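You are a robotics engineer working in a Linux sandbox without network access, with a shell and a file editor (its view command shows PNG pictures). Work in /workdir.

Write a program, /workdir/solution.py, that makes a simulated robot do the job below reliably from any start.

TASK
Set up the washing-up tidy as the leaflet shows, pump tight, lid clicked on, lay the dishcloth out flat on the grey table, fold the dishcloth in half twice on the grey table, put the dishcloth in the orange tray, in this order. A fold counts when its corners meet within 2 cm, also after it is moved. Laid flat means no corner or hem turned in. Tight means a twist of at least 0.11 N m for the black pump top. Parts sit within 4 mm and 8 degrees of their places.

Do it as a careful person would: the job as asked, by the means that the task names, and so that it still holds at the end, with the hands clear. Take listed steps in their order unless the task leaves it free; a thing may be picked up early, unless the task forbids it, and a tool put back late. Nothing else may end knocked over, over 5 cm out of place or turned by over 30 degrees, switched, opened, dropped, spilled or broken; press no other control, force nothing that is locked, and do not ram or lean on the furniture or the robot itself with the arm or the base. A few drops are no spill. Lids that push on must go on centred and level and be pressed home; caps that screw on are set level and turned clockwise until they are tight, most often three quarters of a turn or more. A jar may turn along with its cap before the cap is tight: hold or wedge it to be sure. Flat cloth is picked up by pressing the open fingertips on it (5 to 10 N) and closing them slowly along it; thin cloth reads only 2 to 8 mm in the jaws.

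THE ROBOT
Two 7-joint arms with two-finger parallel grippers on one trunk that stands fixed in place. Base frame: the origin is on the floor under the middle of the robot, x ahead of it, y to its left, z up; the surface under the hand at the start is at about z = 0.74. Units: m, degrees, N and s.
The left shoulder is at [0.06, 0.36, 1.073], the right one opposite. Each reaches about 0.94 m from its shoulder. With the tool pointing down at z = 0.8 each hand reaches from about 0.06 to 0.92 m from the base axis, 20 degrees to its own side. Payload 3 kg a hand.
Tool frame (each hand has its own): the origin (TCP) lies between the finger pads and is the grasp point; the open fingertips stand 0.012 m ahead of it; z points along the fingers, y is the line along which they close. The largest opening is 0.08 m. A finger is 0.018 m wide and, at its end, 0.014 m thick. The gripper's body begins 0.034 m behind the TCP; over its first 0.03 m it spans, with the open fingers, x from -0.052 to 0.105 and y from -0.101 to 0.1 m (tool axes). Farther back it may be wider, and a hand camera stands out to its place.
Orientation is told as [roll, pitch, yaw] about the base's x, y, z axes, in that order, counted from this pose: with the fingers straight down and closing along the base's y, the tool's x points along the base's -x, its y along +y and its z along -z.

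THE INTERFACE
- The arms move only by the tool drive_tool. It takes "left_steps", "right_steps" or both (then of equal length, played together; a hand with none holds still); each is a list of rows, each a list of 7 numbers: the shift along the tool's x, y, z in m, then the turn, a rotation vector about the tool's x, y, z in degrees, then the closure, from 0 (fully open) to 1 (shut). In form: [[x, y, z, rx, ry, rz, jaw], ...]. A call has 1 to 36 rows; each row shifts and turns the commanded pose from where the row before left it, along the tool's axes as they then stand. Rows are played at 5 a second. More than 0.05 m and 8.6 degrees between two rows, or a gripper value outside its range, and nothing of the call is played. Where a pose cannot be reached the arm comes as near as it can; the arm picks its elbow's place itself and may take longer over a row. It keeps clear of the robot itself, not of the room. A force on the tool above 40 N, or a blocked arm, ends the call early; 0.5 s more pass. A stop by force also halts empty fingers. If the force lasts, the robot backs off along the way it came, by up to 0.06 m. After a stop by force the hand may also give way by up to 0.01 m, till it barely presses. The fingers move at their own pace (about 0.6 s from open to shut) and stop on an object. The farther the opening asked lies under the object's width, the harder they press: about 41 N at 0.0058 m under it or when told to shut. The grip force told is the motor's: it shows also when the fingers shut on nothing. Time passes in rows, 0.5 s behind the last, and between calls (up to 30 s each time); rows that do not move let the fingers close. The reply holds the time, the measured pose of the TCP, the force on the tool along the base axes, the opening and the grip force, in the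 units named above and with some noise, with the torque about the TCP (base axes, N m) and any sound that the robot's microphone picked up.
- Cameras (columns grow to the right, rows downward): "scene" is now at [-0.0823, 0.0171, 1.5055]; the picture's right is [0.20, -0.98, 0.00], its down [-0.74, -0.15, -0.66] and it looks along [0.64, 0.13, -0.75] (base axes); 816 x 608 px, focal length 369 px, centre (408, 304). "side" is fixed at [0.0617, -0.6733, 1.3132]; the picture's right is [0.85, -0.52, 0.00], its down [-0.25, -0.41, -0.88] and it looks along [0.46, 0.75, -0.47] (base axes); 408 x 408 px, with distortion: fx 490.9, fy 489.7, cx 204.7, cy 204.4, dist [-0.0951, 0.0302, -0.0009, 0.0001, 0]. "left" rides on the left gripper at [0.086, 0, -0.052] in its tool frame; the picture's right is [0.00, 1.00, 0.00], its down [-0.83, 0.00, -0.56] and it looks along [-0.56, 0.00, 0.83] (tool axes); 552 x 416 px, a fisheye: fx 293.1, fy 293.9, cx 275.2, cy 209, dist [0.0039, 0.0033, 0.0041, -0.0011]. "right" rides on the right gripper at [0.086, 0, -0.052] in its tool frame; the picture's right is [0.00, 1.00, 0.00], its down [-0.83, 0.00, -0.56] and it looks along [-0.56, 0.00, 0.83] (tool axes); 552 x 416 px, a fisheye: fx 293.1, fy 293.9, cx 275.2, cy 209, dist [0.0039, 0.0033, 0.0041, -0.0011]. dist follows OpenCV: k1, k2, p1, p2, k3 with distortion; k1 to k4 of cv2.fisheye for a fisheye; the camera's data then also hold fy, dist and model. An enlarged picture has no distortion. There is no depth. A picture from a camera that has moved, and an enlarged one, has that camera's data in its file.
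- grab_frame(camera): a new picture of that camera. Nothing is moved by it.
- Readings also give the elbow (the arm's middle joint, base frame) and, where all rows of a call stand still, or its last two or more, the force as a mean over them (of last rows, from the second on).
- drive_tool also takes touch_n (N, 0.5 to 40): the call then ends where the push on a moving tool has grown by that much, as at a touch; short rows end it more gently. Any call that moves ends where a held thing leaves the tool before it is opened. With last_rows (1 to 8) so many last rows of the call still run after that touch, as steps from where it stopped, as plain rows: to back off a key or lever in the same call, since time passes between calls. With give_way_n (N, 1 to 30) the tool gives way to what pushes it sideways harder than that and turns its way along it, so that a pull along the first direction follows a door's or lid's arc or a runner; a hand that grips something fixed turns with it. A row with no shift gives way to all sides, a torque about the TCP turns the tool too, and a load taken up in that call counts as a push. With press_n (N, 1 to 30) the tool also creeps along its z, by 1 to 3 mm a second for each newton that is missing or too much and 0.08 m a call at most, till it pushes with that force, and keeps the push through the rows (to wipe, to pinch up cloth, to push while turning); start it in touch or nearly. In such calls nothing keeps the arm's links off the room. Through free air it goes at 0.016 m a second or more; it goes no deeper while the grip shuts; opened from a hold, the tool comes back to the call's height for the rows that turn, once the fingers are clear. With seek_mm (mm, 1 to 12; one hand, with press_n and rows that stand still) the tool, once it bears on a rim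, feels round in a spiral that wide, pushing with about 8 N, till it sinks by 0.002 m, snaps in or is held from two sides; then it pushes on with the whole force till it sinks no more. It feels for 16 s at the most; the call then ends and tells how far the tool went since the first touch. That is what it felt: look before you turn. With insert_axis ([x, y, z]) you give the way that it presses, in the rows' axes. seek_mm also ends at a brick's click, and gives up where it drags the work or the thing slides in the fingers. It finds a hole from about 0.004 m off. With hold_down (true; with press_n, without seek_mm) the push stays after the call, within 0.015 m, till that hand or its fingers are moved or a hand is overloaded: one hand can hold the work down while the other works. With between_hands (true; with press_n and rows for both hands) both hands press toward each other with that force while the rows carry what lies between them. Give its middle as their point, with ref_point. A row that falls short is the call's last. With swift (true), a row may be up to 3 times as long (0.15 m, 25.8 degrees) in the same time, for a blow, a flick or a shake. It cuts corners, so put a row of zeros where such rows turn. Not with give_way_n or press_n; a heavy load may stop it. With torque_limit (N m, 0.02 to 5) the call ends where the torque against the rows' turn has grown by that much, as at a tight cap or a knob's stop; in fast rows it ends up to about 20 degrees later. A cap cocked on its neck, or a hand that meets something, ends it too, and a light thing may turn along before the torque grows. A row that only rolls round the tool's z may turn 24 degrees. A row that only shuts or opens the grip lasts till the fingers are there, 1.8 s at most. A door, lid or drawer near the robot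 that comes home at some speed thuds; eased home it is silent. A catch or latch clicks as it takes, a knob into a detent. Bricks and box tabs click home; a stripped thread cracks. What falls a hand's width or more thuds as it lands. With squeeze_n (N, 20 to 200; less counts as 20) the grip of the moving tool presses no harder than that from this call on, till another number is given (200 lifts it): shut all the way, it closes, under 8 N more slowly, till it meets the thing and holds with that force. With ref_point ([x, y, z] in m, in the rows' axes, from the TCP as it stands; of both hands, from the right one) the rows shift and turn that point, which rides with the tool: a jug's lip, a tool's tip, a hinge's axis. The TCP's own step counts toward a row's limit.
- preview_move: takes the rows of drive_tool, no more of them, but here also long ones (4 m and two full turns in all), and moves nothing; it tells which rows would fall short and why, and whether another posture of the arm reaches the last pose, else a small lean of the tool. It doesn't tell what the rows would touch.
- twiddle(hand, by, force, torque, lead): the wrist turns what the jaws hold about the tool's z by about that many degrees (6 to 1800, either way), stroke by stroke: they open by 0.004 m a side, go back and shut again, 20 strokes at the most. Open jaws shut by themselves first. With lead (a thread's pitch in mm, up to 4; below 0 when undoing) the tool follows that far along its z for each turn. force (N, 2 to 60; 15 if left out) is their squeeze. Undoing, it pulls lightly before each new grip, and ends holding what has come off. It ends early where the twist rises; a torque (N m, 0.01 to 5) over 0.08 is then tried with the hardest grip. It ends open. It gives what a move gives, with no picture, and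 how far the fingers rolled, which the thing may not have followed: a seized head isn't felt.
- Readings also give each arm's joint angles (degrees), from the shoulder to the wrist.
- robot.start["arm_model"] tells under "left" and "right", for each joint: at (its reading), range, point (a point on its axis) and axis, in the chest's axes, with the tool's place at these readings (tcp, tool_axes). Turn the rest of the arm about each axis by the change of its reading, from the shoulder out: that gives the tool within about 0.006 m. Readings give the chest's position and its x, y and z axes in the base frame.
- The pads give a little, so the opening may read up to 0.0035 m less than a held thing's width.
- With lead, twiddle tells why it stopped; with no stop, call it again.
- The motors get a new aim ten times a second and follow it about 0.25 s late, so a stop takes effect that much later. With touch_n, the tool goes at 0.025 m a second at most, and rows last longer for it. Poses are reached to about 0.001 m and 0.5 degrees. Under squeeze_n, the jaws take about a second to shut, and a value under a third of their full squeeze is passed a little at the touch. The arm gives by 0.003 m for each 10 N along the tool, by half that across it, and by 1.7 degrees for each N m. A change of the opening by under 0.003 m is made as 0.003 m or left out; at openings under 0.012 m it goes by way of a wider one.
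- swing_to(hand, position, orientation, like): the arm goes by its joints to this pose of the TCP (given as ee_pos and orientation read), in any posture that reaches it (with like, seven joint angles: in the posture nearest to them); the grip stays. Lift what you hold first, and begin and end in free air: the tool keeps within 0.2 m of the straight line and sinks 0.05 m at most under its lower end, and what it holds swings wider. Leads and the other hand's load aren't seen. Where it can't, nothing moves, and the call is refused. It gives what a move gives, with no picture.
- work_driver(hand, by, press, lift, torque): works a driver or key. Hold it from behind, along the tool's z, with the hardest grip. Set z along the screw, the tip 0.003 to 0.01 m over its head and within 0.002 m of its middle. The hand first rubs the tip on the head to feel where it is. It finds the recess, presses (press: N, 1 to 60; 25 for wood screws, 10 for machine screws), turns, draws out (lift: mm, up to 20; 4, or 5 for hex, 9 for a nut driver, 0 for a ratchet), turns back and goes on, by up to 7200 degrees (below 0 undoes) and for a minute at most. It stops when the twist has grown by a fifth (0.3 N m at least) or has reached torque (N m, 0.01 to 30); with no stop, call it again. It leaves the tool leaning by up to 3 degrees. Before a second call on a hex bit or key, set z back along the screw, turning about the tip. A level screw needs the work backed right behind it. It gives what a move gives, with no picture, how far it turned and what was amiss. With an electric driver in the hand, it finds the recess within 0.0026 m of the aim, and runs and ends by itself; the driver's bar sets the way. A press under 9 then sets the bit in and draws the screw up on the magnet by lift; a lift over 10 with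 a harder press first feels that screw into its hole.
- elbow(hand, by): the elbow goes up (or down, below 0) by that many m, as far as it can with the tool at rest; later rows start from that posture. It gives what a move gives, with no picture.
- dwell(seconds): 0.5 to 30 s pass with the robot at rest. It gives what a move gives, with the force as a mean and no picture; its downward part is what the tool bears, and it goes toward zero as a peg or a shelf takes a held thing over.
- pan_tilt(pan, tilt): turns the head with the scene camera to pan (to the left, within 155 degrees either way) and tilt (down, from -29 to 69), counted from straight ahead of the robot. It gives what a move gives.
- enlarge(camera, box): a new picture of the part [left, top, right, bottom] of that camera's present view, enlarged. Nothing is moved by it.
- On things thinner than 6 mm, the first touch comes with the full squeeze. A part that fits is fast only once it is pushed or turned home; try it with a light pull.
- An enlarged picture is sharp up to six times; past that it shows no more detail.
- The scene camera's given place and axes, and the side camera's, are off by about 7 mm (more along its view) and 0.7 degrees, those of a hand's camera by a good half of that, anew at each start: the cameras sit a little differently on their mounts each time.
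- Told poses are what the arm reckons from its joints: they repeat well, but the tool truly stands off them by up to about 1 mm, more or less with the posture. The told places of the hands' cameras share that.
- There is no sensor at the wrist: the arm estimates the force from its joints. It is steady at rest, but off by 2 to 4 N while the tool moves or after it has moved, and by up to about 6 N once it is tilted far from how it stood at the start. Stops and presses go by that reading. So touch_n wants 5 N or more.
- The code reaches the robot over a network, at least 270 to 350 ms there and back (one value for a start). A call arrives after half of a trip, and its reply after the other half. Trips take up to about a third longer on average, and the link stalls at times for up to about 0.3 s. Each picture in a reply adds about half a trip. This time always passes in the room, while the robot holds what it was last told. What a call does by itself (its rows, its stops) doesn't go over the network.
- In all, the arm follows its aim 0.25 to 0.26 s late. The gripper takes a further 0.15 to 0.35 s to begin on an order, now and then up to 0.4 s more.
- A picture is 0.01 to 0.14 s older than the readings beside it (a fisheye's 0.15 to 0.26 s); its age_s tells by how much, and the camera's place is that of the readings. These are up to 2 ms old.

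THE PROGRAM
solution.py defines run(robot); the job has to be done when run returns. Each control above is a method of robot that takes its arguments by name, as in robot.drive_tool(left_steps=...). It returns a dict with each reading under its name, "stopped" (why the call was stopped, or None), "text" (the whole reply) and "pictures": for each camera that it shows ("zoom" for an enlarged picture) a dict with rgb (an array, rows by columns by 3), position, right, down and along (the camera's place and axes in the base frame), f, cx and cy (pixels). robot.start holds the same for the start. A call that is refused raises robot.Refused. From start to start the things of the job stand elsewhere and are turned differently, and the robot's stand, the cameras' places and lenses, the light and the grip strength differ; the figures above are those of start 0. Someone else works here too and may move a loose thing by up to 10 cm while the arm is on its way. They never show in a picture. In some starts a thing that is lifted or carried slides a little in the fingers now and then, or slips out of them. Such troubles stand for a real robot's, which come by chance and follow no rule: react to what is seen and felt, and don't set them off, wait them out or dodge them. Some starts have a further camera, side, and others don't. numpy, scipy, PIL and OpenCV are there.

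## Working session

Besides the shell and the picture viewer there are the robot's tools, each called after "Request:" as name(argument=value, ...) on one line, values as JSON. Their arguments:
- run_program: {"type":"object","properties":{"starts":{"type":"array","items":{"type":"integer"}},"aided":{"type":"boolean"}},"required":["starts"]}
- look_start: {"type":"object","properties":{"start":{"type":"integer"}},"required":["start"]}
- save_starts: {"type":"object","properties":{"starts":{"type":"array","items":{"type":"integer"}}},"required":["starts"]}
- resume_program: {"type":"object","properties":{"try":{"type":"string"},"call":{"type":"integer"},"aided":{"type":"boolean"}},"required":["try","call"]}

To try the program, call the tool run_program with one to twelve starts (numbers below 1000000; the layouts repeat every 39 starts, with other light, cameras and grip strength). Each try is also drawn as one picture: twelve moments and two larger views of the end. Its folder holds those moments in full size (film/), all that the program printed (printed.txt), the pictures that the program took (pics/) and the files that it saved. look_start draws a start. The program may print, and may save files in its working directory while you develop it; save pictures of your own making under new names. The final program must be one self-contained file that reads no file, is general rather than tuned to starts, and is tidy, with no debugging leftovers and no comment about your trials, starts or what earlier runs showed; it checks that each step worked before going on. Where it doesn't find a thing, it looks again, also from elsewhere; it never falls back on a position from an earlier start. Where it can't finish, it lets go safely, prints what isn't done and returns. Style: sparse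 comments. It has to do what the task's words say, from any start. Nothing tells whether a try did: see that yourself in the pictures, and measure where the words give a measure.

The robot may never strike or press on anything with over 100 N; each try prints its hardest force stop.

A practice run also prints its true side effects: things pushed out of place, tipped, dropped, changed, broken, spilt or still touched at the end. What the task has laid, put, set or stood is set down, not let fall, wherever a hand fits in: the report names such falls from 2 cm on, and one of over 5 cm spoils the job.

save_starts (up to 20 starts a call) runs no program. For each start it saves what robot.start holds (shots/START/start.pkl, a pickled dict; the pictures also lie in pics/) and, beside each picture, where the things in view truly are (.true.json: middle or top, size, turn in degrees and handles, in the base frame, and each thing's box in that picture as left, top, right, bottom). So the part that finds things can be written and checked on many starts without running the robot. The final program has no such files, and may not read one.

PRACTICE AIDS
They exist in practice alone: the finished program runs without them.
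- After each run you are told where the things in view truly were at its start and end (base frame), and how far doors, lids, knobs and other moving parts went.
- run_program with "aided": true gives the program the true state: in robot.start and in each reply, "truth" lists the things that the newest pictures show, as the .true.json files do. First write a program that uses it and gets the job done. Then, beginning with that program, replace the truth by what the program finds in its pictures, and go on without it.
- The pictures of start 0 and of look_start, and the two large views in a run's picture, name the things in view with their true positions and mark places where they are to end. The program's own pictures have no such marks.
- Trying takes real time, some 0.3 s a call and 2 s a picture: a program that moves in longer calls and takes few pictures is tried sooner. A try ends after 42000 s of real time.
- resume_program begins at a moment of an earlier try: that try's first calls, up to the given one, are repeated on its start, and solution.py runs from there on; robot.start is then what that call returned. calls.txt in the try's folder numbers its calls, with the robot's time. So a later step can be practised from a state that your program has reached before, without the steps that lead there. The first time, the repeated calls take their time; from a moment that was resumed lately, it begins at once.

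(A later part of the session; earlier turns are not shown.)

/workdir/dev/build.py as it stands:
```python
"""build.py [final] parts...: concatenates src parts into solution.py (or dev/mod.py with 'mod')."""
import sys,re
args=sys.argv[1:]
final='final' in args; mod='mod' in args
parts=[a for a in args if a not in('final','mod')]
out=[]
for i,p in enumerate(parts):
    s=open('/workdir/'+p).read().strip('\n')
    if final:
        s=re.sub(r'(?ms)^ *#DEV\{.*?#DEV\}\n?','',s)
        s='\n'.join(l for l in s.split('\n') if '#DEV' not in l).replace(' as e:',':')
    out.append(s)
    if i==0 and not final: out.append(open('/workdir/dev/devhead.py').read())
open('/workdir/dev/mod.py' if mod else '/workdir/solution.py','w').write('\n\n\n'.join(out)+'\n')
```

```bash
cd /workdir; ls src dev; wc -l src/*.py; cat dev/b.sh; cat dev/r_asm.py; cat dev/devhead.py 2>/dev/null
```

```text
dev:
__pycache__
aided.py
asm0.py
b.sh
build.py
bx.sh
cl0.py
cl1.py
cl2.py
cl3.py
cl4.py
data.py
devhead.py
exp1.py
fake.py
g1.py
k1.py
k2.py
kin0.py
lay.py
lay2.py
lay3.py
lg.sh
lib0.py
mod.py
mounts.pkl
p1.py
pic.py
plan_view.py
r_asm.py
rec.py
seen.pkl
sheet.py
surveys.py
t1.py
t2.py
t3.py
told.py
truth.py
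tw.py
v
v1.py
v2.py
v3.py
v4.py
v5.py
v6.py
v7.py
v8.py
vd.py
x.py
x0.py
x1.py
x2.py

src:
a_core.py
b_room.py
c_view.py
d_parts.py
e_sheet.py
f_tidy.py
  436 src/a_core.py
   75 src/b_room.py
   66 src/c_view.py
  255 src/d_parts.py
  142 src/e_sheet.py
  281 src/f_tidy.py
 1255 total
cd /workdir; python3 dev/build.py $2 src/a_core.py src/b_room.py src/c_view.py dev/told.py src/e_sheet.py src/d_parts.py src/f_tidy.py $(ls src/g_*.py 2>/dev/null) dev/$1.py
def run(robot):
    body, room = Body(robot), Room()
    eyes = Eyes(body, room)
    try:
        eyes.explore()
        Tidy(body, room, eyes).set_up()
        body.left.park(room.solids())
        print('done')
    except Trouble as e:
        log('FAILED', e); print('FAILED', e)
import os, sys, time, pickle
_LOG = {'f': None, 't0': time.time(), 'n': 0, 'truth': {}, 'rec': []}
def log(*a):
    if _LOG['f'] is None:
        _LOG['f'] = open('log.txt', 'w', buffering=1) if 'runs' in os.getcwd() else sys.stdout
        np.set_printoptions(precision=4, suppress=True, linewidth=220)
    print(*a, file=_LOG['f'])
def start_no():
    return int(os.getcwd().split('start')[-1].split('_')[0])
def trace(body, control, arguments, reply):
    _LOG['n'] += 1
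    for t in reply.get('truth', []) or []:
        _LOG['truth'][t['name']] = t
    opts = {k: (np.round(v, 3).tolist() if isinstance(v, (list, float)) else v) for k, v in arguments.items() if not k.endswith('_steps') and k not in ('like', 'position', 'orientation', 'hand', 'insert_axis')}
    hands = [h for h in (body.left, body.right) if h.name + '_steps' in arguments or arguments.get('hand') == h.name]
    n = [len(v) for k, v in arguments.items() if k.endswith('_steps')][:1]
    known = ('stopped', 'text', 't', 'chest position', 'chest axes', 'head pan, tilt', 'pictures', 'truth', 'taken')
    extra = {k: v for k, v in reply.items() if k not in known and not k.startswith(('left', 'right', 'stopped'))}
    s = ' '.join('%s%s o%s F%s T%s g%.4f' % (h.name[0].upper(), h.pos.tolist(), reply[h.name + '_orientation'], h.force.tolist(), np.round(h.torque, 2).tolist(), h.gap) for h in hands if h.name + '_ee_pos' in reply)
    extra.update({k[-10:]: v for k, v in reply.items() if k.endswith('mean force') and any(k.startswith(h.name) for h in hands) and 'press_n' in arguments})
    log('  #%d t%.1f %s%s %s %s %s %s' % (_LOG['n'], reply.get('t', -1), control[:5], n or '', opts or '', s.replace(', ', ','), 'STOP:' + reply['stopped'].split('; the comm')[0].replace('stopped in ', '').replace('the force on the tool changed by as much as was asked', 'touch') if reply.get('stopped') else '', extra or ''))
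    _LOG['rec'].append((control, arguments, {k: v for k, v in reply.items() if k != 'pictures'}))
    if 'runs' in os.getcwd():
        with open('rec.pkl', 'ab') as f: pickle.dump(_LOG['rec'][-1], f)
def resumed(robot):
    """Fills in what a resumed start lacks; tells whether this is a resumed run."""
    if 'arm_model' in robot.start and robot.start.get('t', 0) == 0: return False
    s = pickle.load(open('/workdir/shots/0/start.pkl', 'rb'))
    log('resumed with', [k for k in robot.start if not k.startswith(('left', 'right'))])
    robot.start.setdefault('arm_model', s['arm_model'])
    return True
```

```bash
cd /workdir; cat src/a_core.py
```

```text
"""Sets up the washing-up tidy, lays the dishcloth flat, folds it twice and puts it in the tray."""
from collections import namedtuple

import cv2
import numpy as np
from scipy import ndimage
from scipy.optimize import least_squares
from scipy.spatial.transform import Rotation

TABLE = 0.74
UP = np.array([0.0, 0.0, 1.0])
OPEN = 0.08
GIVE = 0.00045  # m per N that the arm yields downward


class Trouble(Exception):
    """A step did not work out."""


# ---------------------------------------------------------------- geometry

def vec(*parts):
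    return np.hstack(parts).astype(float)


def norm(v):
    return np.linalg.norm(v, axis=-1)


def unit(v):
    return v / np.maximum(norm(v), 1e-12)[..., None]


def wrap(angle, period=360.0):
    return (angle + period / 2) % period - period / 2


def heading(angle):
    a = np.radians(angle)
    return np.stack([np.cos(a), np.sin(a), np.zeros_like(a)], -1)


def bearing(v):
    return np.degrees(np.arctan2(v[..., 1], v[..., 0]))


def at_height(p, z):
    return vec(p[:2], z)


def spin(rotvec):
    return Rotation.from_rotvec(rotvec, degrees=True).as_matrix()


def spin_of(matrix):
    return Rotation.from_matrix(matrix).as_rotvec(degrees=True)


def tool_axes(yaw, pitch=0.0, roll=0.0):
    return Rotation.from_euler('xyz', [roll, pitch, yaw], degrees=True).as_matrix() * [-1, 1, -1]


def apply(matrix, v):
    return (matrix @ v[..., None])[..., 0]


def spins(rotvecs):
    return spin(rotvecs.reshape(-1, 3)).reshape(rotvecs.shape + (3,))


def lattice(*ranges):
    return np.stack(np.meshgrid(*ranges, indexing='ij'), -1).reshape(-1, len(ranges))


def balls(points, radius=0.0):
    points = np.atleast_2d(points)
    return np.c_[points, np.full(len(points), radius)]


# ---------------------------------------------------------------- obstacles

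def box(centre, size, axes=np.eye(3)):
    def distance(points):
        d = np.abs((points - centre) @ axes) - np.asarray(size) / 2
        return norm(np.maximum(d, 0)) + np.minimum(d.max(-1), 0)
    return distance


def cylinder(foot, axis, radius, low, high):
    def distance(points):
        d = points - foot
        along = d @ axis
        across = np.sqrt(np.maximum((d * d).sum(-1) - along ** 2, 0)) - radius
        beyond = np.maximum(low - along, along - high)
        return np.hypot(np.maximum(across, 0), np.maximum(beyond, 0)) + np.minimum(np.maximum(across, beyond), 0)
    return distance


def half_space(point, normal):
    return lambda points: (points - point) @ normal


def cluster(spheres):
    def distance(points):
        squares = (points ** 2).sum(-1)[..., None] - 2 * points @ spheres[:, :3].T + (spheres[:, :3] ** 2).sum(-1)
        return (np.sqrt(np.maximum(squares, 0)) - spheres[:, 3]).min(-1)
    return distance


def clearance(solids, spheres):
    """Least distance of each set of spheres (..., n, 4) from the solids."""
    least = np.full(spheres.shape[:-2], 1.0)
    for solid in solids:
        least = np.minimum(least, (solid(spheres[..., :3]) - spheres[..., 3]).min(-1))
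    return least


def separation(first, second):
    """Least distance between two sets of spheres (..., n, 4)."""
    a, b = first[..., :3], second[..., :3]
    squares = (a ** 2).sum(-1)[..., :, None] - 2 * a @ np.swapaxes(b, -1, -2) + (b ** 2).sum(-1)[..., None, :]
    return (np.sqrt(np.maximum(squares, 0)) - first[..., :, None, 3] - second[..., None, :, 3]).min((-1, -2))


def carried(spheres, pos, axes):
    centres = spheres[:, :3] @ np.swapaxes(axes, -1, -2) + pos[..., None, :]
    return np.concatenate([centres, np.broadcast_to(spheres[:, 3:], centres.shape[:-1] + (1,))], -1)


def finger_spheres(gap):
    outline = [(0, 0.012), (0.014, 0.012), (0, -0.002), (0.016, -0.002), (0.021, -0.014), (0.027, -0.027)]
    return balls([(x, side * (gap / 2 + y), z) for side in (-1, 1) for x in (-0.009, 0, 0.009) for y, z in outline])


PALM = np.vstack([
    balls(lattice([-0.012, 0.012], np.linspace(-0.093, 0.093, 15), [-0.043]), 0.009),
    balls(lattice([0], np.linspace(-0.082, 0.082, 7), [-0.062, -0.09]), 0.022),
    balls(lattice([-0.043], [-0.008, 0.008], [-0.051, -0.073]), 0.01),
    balls([(0.094, 0, -0.062)], 0.021),
    balls(np.linspace((0.03, 0, -0.09), (0.075, 0, -0.07), 5), 0.009),
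    balls(lattice([0], [0], [-0.125, -0.155, -0.2]), 0.046),
    balls(lattice([0], [-0.075, 0.075], [-0.13]), 0.026)])
HULL = np.vstack([PALM[PALM[:, 3] > 0.02], balls(lattice([0], [-0.035, 0, 0.035], [-0.012]), 0.025), balls((-0.038, 0, -0.062), 0.019)])


# ---------------------------------------------------------------- kinematics

class Chain:
    """Kinematics of one arm, for many postures at once (angles in degrees)."""

    def __init__(self, model, chest, chest_axes, side):
        frame = np.array(chest_axes, float).T
        self.at = np.array(model['at'], float)
        self.low, self.high = np.array(model['range'], float).T
        self.points = np.array(model['point']) @ frame.T + chest
        self.axes = unit(np.array(model['axis']) @ frame.T)
        self.tcp = frame @ model['tcp'] + chest
        self.tool = Rotation.from_matrix(frame @ np.array(model['tool_axes']).T).as_matrix()
        shoulder, _, upper, elbow, wrist, _, last = self.points
        ahead = self.axes[4] * np.sign(self.axes[4] @ (wrist - elbow))
        inward = -side * self.axes[5]
        self.flesh = {
            2: np.vstack([balls(np.linspace(shoulder, upper, 4)[1:], 0.075), balls(elbow + side * 0.05 * self.axes[3], 0.066)]),
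            3: np.vstack([balls(elbow - side * 0.05 * self.axes[3], 0.066), balls(wrist - 0.37 * ahead, 0.07)]),
            4: np.vstack([balls([wrist - d * ahead for d in (0.3, 0.24)], 0.064),
                          balls([wrist - d * ahead + s * inward for d, s in ((0.18, 0.04), (0.12, 0.07), (0.06, 0.08), (0, 0.07))], 0.052)]),
            5: np.vstack([balls(wrist, 0.056), balls(last - 0.045 * self.tool[:, 2], 0.05)])}

    def links(self, q):
        turn, shift, frames = np.eye(3), np.zeros(3), []
        for i in range(7):
            a = np.radians(q[..., i] - self.at[i])[..., None, None]
            k = np.cross(np.eye(3), self.axes[i])
            step = np.eye(3) + np.sin(a) * k + (1 - np.cos(a)) * (k @ k)
            shift = shift + apply(turn, self.points[i] - step @ self.points[i])
            turn = turn @ step
            frames.append((turn, shift))
        return frames

    def pose(self, q):
        turn, shift = self.links(q)[-1]
        return turn @ self.tcp + shift, turn @ self.tool

    def spheres(self, q):
        frames = self.links(q)
        return np.concatenate([carried(s, frames[i][1], frames[i][0]) for i, s in self.flesh.items()], -2)

    def approach(self, q, pos, axes, rounds, swivel=None):
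        """Least joint motion toward the pose; with swivel, the elbow goes that far out of the arm's upright plane."""
        for _ in range(rounds):
            frames = self.links(q)
            points = np.stack([turn @ p + shift for (turn, shift), p in zip(frames, self.points)], -2)
            hinges = np.stack([turn @ a for (turn, _), a in zip(frames, self.axes)], -2)
            turn, shift = frames[-1]
            now = turn @ self.tcp + shift
            twist = 0.5 * np.cross(turn @ self.tool, axes, axis=-2).sum(-1)
            error = np.concatenate([pos - now, 0.3 * twist], -1)
            slope = np.concatenate([np.cross(hinges, now[..., None, :] - points), 0.3 * hinges], -1)
            if swivel is not None:
                across = unit(np.cross(UP, points[..., 4, :] - self.points[0]))
                out = ((points[..., 3, :] - self.points[0]) * across).sum(-1)
                lever = (np.cross(hinges, points[..., 3:4, :] - points) * across[..., None, :]).sum(-1) * (np.arange(7) < 3)
                error = np.concatenate([error, 0.3 * (swivel - out)[..., None]], -1)
                slope = np.concatenate([slope, 0.3 * lever[..., None]], -1)
            damped = np.swapaxes(slope, -1, -2) @ slope + 2e-5 * np.eye(error.shape[-1])
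            step = np.degrees(slope @ np.linalg.solve(damped, error[..., None]))[..., 0]
            q = q + step / np.maximum(np.abs(step).max(-1, keepdims=True) / 25, 1)
        return q

    def solve(self, pos, axes, swivel):
        wrist = pos - 0.207 * axes[..., 2] - self.points[0]
        q = np.zeros(pos.shape[:-1] + (7,)) + [0, 0, 0, 120, 0, 60, 0]
        q[..., 0] = bearing(wrist) * self.axes[0, 2]
        q[..., 1] = np.interp(norm(wrist[..., :2]), [0.3, 0.55, 0.8], [-35, 5, 65])
        q[..., 3] = np.interp(norm(wrist), [0.3, 0.55, 0.8], [165, 125, 45])
        for _ in range(2):
            turn, _ = self.links(q)[-1]
            now = turn @ self.tool
            rest = np.swapaxes(now, -1, -2) @ axes
            roll = np.degrees(np.arctan2(rest[..., 1, 0] - rest[..., 0, 1], rest[..., 0, 0] + rest[..., 1, 1]))
            q[..., 6] += roll * np.sign(self.axes[6] @ self.tool[:, 2])
            q = self.approach(q, pos, axes, 9, swivel)
        middle = (self.low + self.high) / 2
        return self.approach(middle + wrap(q - middle), pos, axes, 3)

    def follow(self, q, positions, axes):
        """Postures along a path (first index), and for each step whether the arm gets there in comfort."""
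        path = []
        for p, a in zip(positions, axes):
            q = self.approach(q, p, a, 3)
            path.append(q)
        path = np.array(path)
        p, a = self.pose(path)
        reached = (norm(p - positions) < 0.001) & (np.abs(a - axes).max((-1, -2)) < 0.01)
        return path, reached & (self.leeway(path) > 3) & (path[..., 3] > 30)

    def leeway(self, q):
        return np.minimum(q - self.low, self.high - q).min(-1)


# ---------------------------------------------------------------- the robot

Pose = namedtuple('Pose', 'pos axes')
Station = namedtuple('Station', 'cost pos axes above q room tag')


class Hand:
    def __init__(self, body, name, side):
        start = body.robot.start
        self.body, self.name, self.side = body, name, side
        self.chain = Chain(start['arm_model'][name], np.array(start['chest position']), start['chest axes'], side)
        self.load = np.zeros((0, 4))
        self.read(start)
        self.aim = Pose(self.pos, self.axes)
        self.jaw = 1.0 if start[name + '_grasp_force'] > 5 else float(np.clip(1 - self.gap / OPEN, 0, 1))

    def read(self, reply):
        if self.name + '_ee_pos' in reply:
            self.pos, angles, self.force, self.torque, self.q = (
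                np.array(reply[f'{self.name}_{key}'], float) for key in ('ee_pos', 'orientation', 'ft_force', 'ft_torque', 'joint angles'))
            self.axes = tool_axes(*angles[::-1])
            self.gap = reply[self.name + '_finger_gap']

    @property
    def other(self):
        return self.body.right if self.side > 0 else self.body.left

    def spheres(self, q, load=None):
        load = self.load if load is None else load
        own = np.vstack([PALM, finger_spheres(self.gap), load])
        return np.concatenate([self.chain.spheres(q), carried(own, *self.chain.pose(q))], -2)

    def hull(self, q):
        return np.concatenate([self.chain.spheres(q), carried(HULL, *self.chain.pose(q))], -2)

    def bulk(self):
        return cluster(self.hull(self.q))

    def stations(self, options, solids, gap, rise, margin=0.003, load=None, near=(), alone=False, keep=40):
        """Ranks tool poses (pos, axes, cost, tag) that can be reached straight down from `rise` above.

        The solids in `near` only have to clear the palm and the arm.
        """
        pos, axes, cost = (np.array([o[i] for o in options], float) for i in range(3))
        fingers = finger_spheres(gap) if load is None else np.vstack([finger_spheres(gap), load])
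        solids, near, mate = list(solids), list(near), [] if alone else [self.other.bulk()]
        room = clearance(solids + near, carried(PALM, pos, axes))
        for share in (0, 0.15, 0.4, 1):
            ok = room > margin
            lifted = pos[ok] + share * rise * UP
            room[ok] = np.minimum(room[ok], clearance(solids, carried(fingers, lifted, axes[ok])))
            if share:
                room[ok] = np.minimum(room[ok], clearance(solids + near, carried(PALM, lifted, axes[ok])))
        wrist = norm(pos - 0.207 * axes[..., 2] - self.chain.points[0])
        usable = np.flatnonzero((room > margin) & (wrist < 0.81))
        order = usable[np.argsort((cost + crowding(room))[usable])]
        found = []
        for first in range(0, len(order), keep):
            swivels = -self.side * np.array([0, 0.07, 0.15, -0.07])
            index = np.repeat(order[first:first + keep], len(swivels))
            swivel = np.tile(swivels, len(index) // len(swivels))
            heights = np.linspace(0, rise, 2 + int(rise / 0.03))[:, None, None] * UP
            q = self.chain.solve(pos[index], axes[index], swivel)
            path, fine = self.chain.follow(q, pos[index] + heights, np.broadcast_to(axes[index], (len(heights),) + axes[index].shape))
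            arm_room = clearance(solids + near + mate, self.chain.spheres(path)).min(0)
            hand_room = clearance(mate, carried(PALM, pos[index] + heights, axes[index])).min(0)
            strain = (np.maximum(15 - self.chain.leeway(path).min(0), 0) / 10 + np.maximum(12 - np.abs(path[..., 5]).min(0), 0) / 6
                      + np.maximum(45 - path[..., 3].min(0), 0) / 15 + np.abs(path[-1] - self.q).max(-1) / 300 + (q[:, 2] / 90) ** 2)
            total = cost[index] + crowding(room[index]) + crowding(np.minimum(arm_room, hand_room) / 2) + strain
            for k in np.flatnonzero(fine.all(0) & (arm_room > margin + 0.003) & (hand_room > 0.01)):
                i = index[k]
                found.append(Station(total[k], pos[i], axes[i], pos[i] + rise * UP, path[-1, k], room[i], options[i][3]))
            if len(found) > 5:
                break
        return sorted(found, key=lambda s: s.cost)

    def swing_room(self, start, end, solids, level):
        """Clearance of a move by the joints, or -1 if it strays or tips what is held."""
        q = np.linspace(start, end, 3 + int(np.abs(end - start).max() / 4))
        pos, axes = self.chain.pose(q)
        line = np.linspace(pos[0], pos[-1], 20)
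        stray = norm(pos[:, None] - line).min(1).max() > 0.17 or pos[:, 2].min() < min(pos[0, 2], pos[-1, 2]) - 0.04
        if stray or (level and (axes[:, 2] @ axes[0, 2]).min() < np.cos(np.radians(level))):
            return -1
        room = clearance(solids, self.spheres(q))
        needed = np.minimum(np.minimum(room[0] + 0.002 * np.arange(len(q)), room[-1] + 0.002 * np.arange(len(q))[::-1]) - 0.003, 0.025)
        return (room - needed).min()

    def route(self, goal, solids, level=None):
        solids = list(solids) + [self.other.bulk()]
        if self.swing_room(self.q, goal, solids, level) > 0:
            return [goal]
        (start_pos, start_axes), (end_pos, end_axes) = self.chain.pose(self.q), self.chain.pose(goal)
        random = np.random.default_rng(0)
        for attempt in range(60):
            count = 1 + attempt % 3
            shares = (np.arange(count) + random.uniform(0.2, 0.8, count) if attempt > 2 else np.arange(count) + 0.5) / count
            q = self.q + shares[:, None] * (goal - self.q)
            pos = start_pos + shares[:, None] * (end_pos - start_pos)
            pos = pos + [0, -0.03 * self.side, 0.03] + random.uniform(-1, 1, (count, 3)) * min(0.004 * attempt, 0.12) + 0.002 * attempt * UP
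            axes = self.chain.pose(q)[1]
            if level:
                lean = np.cross(apply(axes, start_axes[2]), UP)
                axes = spin(np.degrees(np.arcsin(np.clip(norm(lean), 0, 1)))[:, None] * unit(lean)) @ axes
            q = self.chain.approach(q, pos, axes, 8)
            stops = [self.q, *q, goal]
            if self.chain.leeway(q).min() > 3 and all(self.swing_room(a, b, solids, level) > 0 for a, b in zip(stops, stops[1:])):
                return stops[1:]
        return None

    def swing(self, stations, solids, level=None):
        """Goes above the first of the stations to which there is a free way."""
        for station in stations[:8]:
            route = self.route(station.q, solids, level)
            if route is None:
                continue
            try:
                for q in route:
                    pos, axes = (station.above, station.axes) if q is route[-1] else self.chain.pose(q)
                    angles = Rotation.from_matrix(axes * [-1, 1, -1]).as_euler('xyz', degrees=True)
                    reply = self.body.call('swing_to', hand=self.name, position=pos.tolist(), orientation=angles.tolist(), like=q.tolist())
                    self.aim = Pose(self.pos, self.axes) if reply['stopped'] else Pose(pos, axes)
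                    if reply['stopped']:
                        raise Trouble(f'the {self.name} arm was stopped: {reply["stopped"]}')
                return station
            except self.body.robot.Refused as e:
                log('   REFUSED', e)  #DEV
                continue
        raise Trouble(f'there is no free way for the {self.name} arm')

    def park(self, solids):
        pos = vec(0.4, 0.36 * self.side, 1.1)
        if norm(self.pos - pos) > 0.03:
            self.swing(self.stations([(pos, tool_axes(yaw), abs(yaw) / 50, None) for yaw in (0, -20, 20)], solids, self.gap, 0.0), solids)

    def rows(self, poses):
        rows = []
        for pos, axes, jaw in poses:
            rows.append([*((pos - self.aim.pos) @ self.aim.axes).tolist(), *spin_of(self.aim.axes.T @ axes).tolist(), float(jaw)])
            self.aim, self.jaw = Pose(pos, axes), float(jaw)
        return rows

    def resync(self, stopped, pressed):
        """Rows count from the commanded pose, which stops and presses shift."""
        if stopped:
            self.aim = Pose(self.pos, self.axes)
        elif pressed:
            self.aim = Pose(self.pos - GIVE * self.force[2] * UP, self.aim.axes)
        elif norm(self.force) < 7 and (norm(self.aim.pos - self.pos) > 0.005 or norm(spin_of(self.aim.axes @ self.axes.T)) > 1.5):
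            self.aim = Pose(self.pos, self.axes)

    def path(self, pos=None, axes=None, step=0.03, turn=7.0, count=1, start=None):
        start = start or self.aim
        shift = np.zeros(3) if pos is None else pos - start[0]
        rotvec = np.zeros(3) if axes is None else spin_of(axes @ start[1].T)
        count = int(max(count, np.ceil(norm(shift) / step), np.ceil(norm(rotvec) / turn)))
        return [(start[0] + s * shift, spin(s * rotvec) @ start[1], self.jaw) for s in np.arange(1, count + 1) / count]

    def move(self, pos=None, axes=None, step=0.03, turn=7.0, count=1, **options):
        return self.body.play({self: self.path(pos, axes, step, turn, count)}, **options)

    def set_gap(self, gap, **options):
        self.jaw = float(np.clip(1 - gap / OPEN, 0, 1))
        return self.move(**options)

    def press(self, force, rows, **options):
        return self.move(count=rows, press_n=force, insert_axis=(-UP @ self.axes).tolist(), **options)


def crowding(room):
    return 3 * np.exp(-np.maximum(room, 0) / 0.007)


class Body:
    def __init__(self, robot):
        self.robot = robot
        self.left, self.right = Hand(self, 'left', 1), Hand(self, 'right', -1)
        self.heard = ''

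    def call(self, control, **arguments):
        reply = getattr(self.robot, control)(**arguments)
        self.left.read(reply)
        self.right.read(reply)
        self.heard += str(reply.get('heard') or '')
        trace(self, control, arguments, reply)  #DEV
        return reply

    def play(self, paths, **options):
        rows = {hand.name + '_steps': hand.rows(poses) for hand, poses in paths.items()}
        for first in range(0, len(next(iter(rows.values()))), 36):
            reply = self.call('drive_tool', **{key: r[first:first + 36] for key, r in rows.items()}, **options)
            if reply['stopped']:
                break
        for hand in paths:
            hand.resync(reply['stopped'], 'press_n' in options)
        return reply
```

```bash
cd /workdir; cat src/b_room.py src/c_view.py
```

```text
# ---------------------------------------------------------------- the things

# Round parts as stacked cylinders (radius, from, to) on their own z axis; the pump's spout lies along its x.
ROUND = {
    'bottle': [(0.025, 0, 0.076), (0.02, 0.076, 0.082), (0.013, 0.082, 0.098)],
    'dish': [(0.028, 0, 0.028)],
    'brush': [(0.0235, 0, 0.03), (0.016, 0.03, 0.064)],
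    'tin': [(0.022, 0, 0.075)],
    'lid': [(0.0225, 0, 0.017)],
    'pump': [(0.003, 0, 0.05), (0.017, 0.05, 0.0675), (0.01, 0.0675, 0.09)]}
BOXES = {'base': (0.216, 0.08, 0.022), 'block': (0.048, 0.048, 0.056), 'tray': (0.19, 0.24, 0.022)}
WELLS = {'bottle': (-0.07, 0.026), 'dish': (0.0, 0.029), 'tin': (0.07, 0.023)}
STACKED = {'pump': ('bottle', 0.04), 'brush': ('dish', 0.004), 'lid': ('tin', 0.069)}
# In the leaflet's order: the heights to grip each part at, its width there, and how deep it goes into its seat.
Part = namedtuple('Part', 'grips width sink')
PARTS = {'bottle': Part((0.069, 0.074), 0.05, 0.016), 'pump': Part((0.062,), 0.034, 0.058), 'dish': Part((0.029,), 0.056, 0.016),
         'brush': Part((0.052,), 0.032, 0.024), 'tin': Part((0.052, 0.062), 0.044, 0.016), 'lid': Part((0.0185,), 0.045, 0.006)}
WELL_FLOOR = 0.006
COLLAR = 0.059


def upright(pos, yaw=0.0):
    return Pose(np.array(pos, float), spin(yaw * UP))


def on(pose, local):
    return pose.pos + np.asarray(local, float) @ pose.axes.T


def solids_of(name, pose):
    if name in BOXES:
        return [box(on(pose, UP * BOXES[name][2] / 2), BOXES[name], pose.axes)]
    solids = [cylinder(pose.pos, pose.axes[:, 2], *part) for part in ROUND[name]]
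    if name == 'pump':
        solids.append(box(on(pose, (0.02, 0, 0.0833)), (0.028, 0.007, 0.007), pose.axes))
    return solids


def spheres_of(name, pose):
    rims = [(r * np.cos(a), r * np.sin(a), z) for r, *ends in ROUND[name] for z in ends for a in np.arange(8) * np.pi / 4]
    return balls(on(pose, rims), 0.002)


class Room:
    """What is known of where things are. The table stands square to the robot, between a wall on the left and a counter."""

    def __init__(self):
        self.things, self.fitted, self.offered = {}, [], None
        self.front, self.wall = 0.24, 0.53
        self.cloth = np.zeros((0, 4))

    def solids(self, *without):
        solids = [half_space(TABLE * UP, UP), half_space(vec(0, self.wall, 0), vec(0, -1, 0)),
                  half_space(vec(self.front + 0.71, 0, 0), vec(-1, 0, 0)),
                  box(vec(self.front + 0.4, self.wall - 1.4, 0.5), (0.9, 1.0, 0.86)),
                  box(vec(-0.03, 0, TABLE / 2), (0.36, 1.1, TABLE)), cylinder(vec(-0.15, 0, 0), UP, 0.1, 0, 1.7)]
        if 'base' not in self.things:
            return solids + [box(vec(0.7, 0.1, TABLE), (0.9, 1.2, 0.25)), box(vec(0.9, 0.3, TABLE), (0.4, 0.8, 0.56))]
        # The leaflet leans back from a line behind the base.
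        foot = max(self.front + 0.45, on(self.things['base'], lattice([-0.108, 0.108], [-0.04, 0.04], [0]))[:, 0].max())
        solids.append(box(vec(foot + 0.096, self.wall - 0.29, TABLE + 0.1325), (0.012, 0.58, 0.335), spin([0, 36, 0])))
        if len(self.cloth) and 'cloth' not in without:
            solids.append(cluster(self.cloth))
        return solids + [s for name, pose in self.things.items() if name not in without for s in solids_of(name, pose)]

    def seat(self, name):
        if name in WELLS:
            return on(self.things['base'], (WELLS[name][0], 0, WELL_FLOOR))
        holder, height = STACKED[name]
        return self.things[holder].pos + height * UP

    def move_base(self, pose):
        self.things['base'] = pose
        for name in self.fitted:
            self.things[name] = Pose(self.seat(name), self.things[name].axes)
# ---------------------------------------------------------------- pictures

LENS_AT = vec(0.086, 0, -0.052)
CLEAR_SIGHT = unit(vec(-0.375, 0, 0.927))  # middle of what a hand camera sees past the fingers


class View:
    """A picture and its camera; `mount` corrects the camera's place and turn in the frame `holder`."""

    def __init__(self, picture, holder=np.eye(3), mount=np.zeros(6)):
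        self.rgb = np.asarray(picture['rgb'], np.float32)
        self.told = Pose(vec(picture['position']), Rotation.from_matrix(np.c_[picture['right'], picture['down'], picture['along']]).as_matrix())
        self.focal = vec(picture['f'], picture.get('fy', picture['f']))
        self.centre = vec(picture['cx'], picture['cy'])
        self.fisheye = np.r_[1, picture['dist']][::-1] if picture.get('model') == 'fisheye' else None
        self.holder = holder
        self.correct(mount)

    def correct(self, mount):
        self.pos = self.told.pos + self.holder @ mount[:3]
        self.axes = spin(self.holder @ mount[3:]) @ self.told.axes

    def project(self, points):
        d = (points - self.pos) @ self.axes
        if self.fisheye is None:
            return self.centre + self.focal * d[..., :2] / np.maximum(d[..., 2:], 1e-6)
        off = np.maximum(norm(d[..., :2]), 1e-9)
        angle = np.arctan2(off, d[..., 2])
        return self.centre + self.focal * d[..., :2] * (angle * np.polyval(self.fisheye, angle ** 2) / off)[..., None]

    def rays(self, pixels):
        flat = (pixels - self.centre) / self.focal
        depth = np.ones(flat.shape[:-1])
        if self.fisheye is not None:
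            angle = off = np.maximum(norm(flat), 1e-9)
            for _ in range(4):
                angle = off / np.polyval(self.fisheye, angle ** 2)
            depth = off / np.tan(angle)
        return unit(np.concatenate([flat, depth[..., None]], -1)) @ self.axes.T

    def on_plane(self, pixels, z):
        rays = self.rays(pixels)
        return self.pos + rays * ((z - self.pos[2]) / rays[..., 2])[..., None]

    def sample(self, points, image=None):
        pixels = self.project(points).astype(np.float32)
        return cv2.remap(self.rgb if image is None else image, pixels[..., 0], pixels[..., 1], cv2.INTER_LINEAR)


def disc(radius):
    return cv2.getStructuringElement(cv2.MORPH_ELLIPSE, (2 * radius + 1,) * 2)


def ground_grid(centre, half, step, yaw=0.0):
    """Points of a level square, rows running against its x and columns against its y."""
    line = -np.arange(-half, half + step / 2, step)
    return centre + line[:, None, None] * heading(yaw) + line[None, :, None] * heading(yaw + 90)


def viewpoints(target, distance, leans=(0, 10, 20), yaws=np.arange(-180, 180, 15.0)):
    options = []
    for lean in leans:
        for yaw in yaws:
            axes = tool_axes(yaw, 22 - lean)
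            options.append((target - axes @ (distance * CLEAR_SIGHT + LENS_AT), axes, abs(lean - leans[0]) / 10, None))
    return options
```

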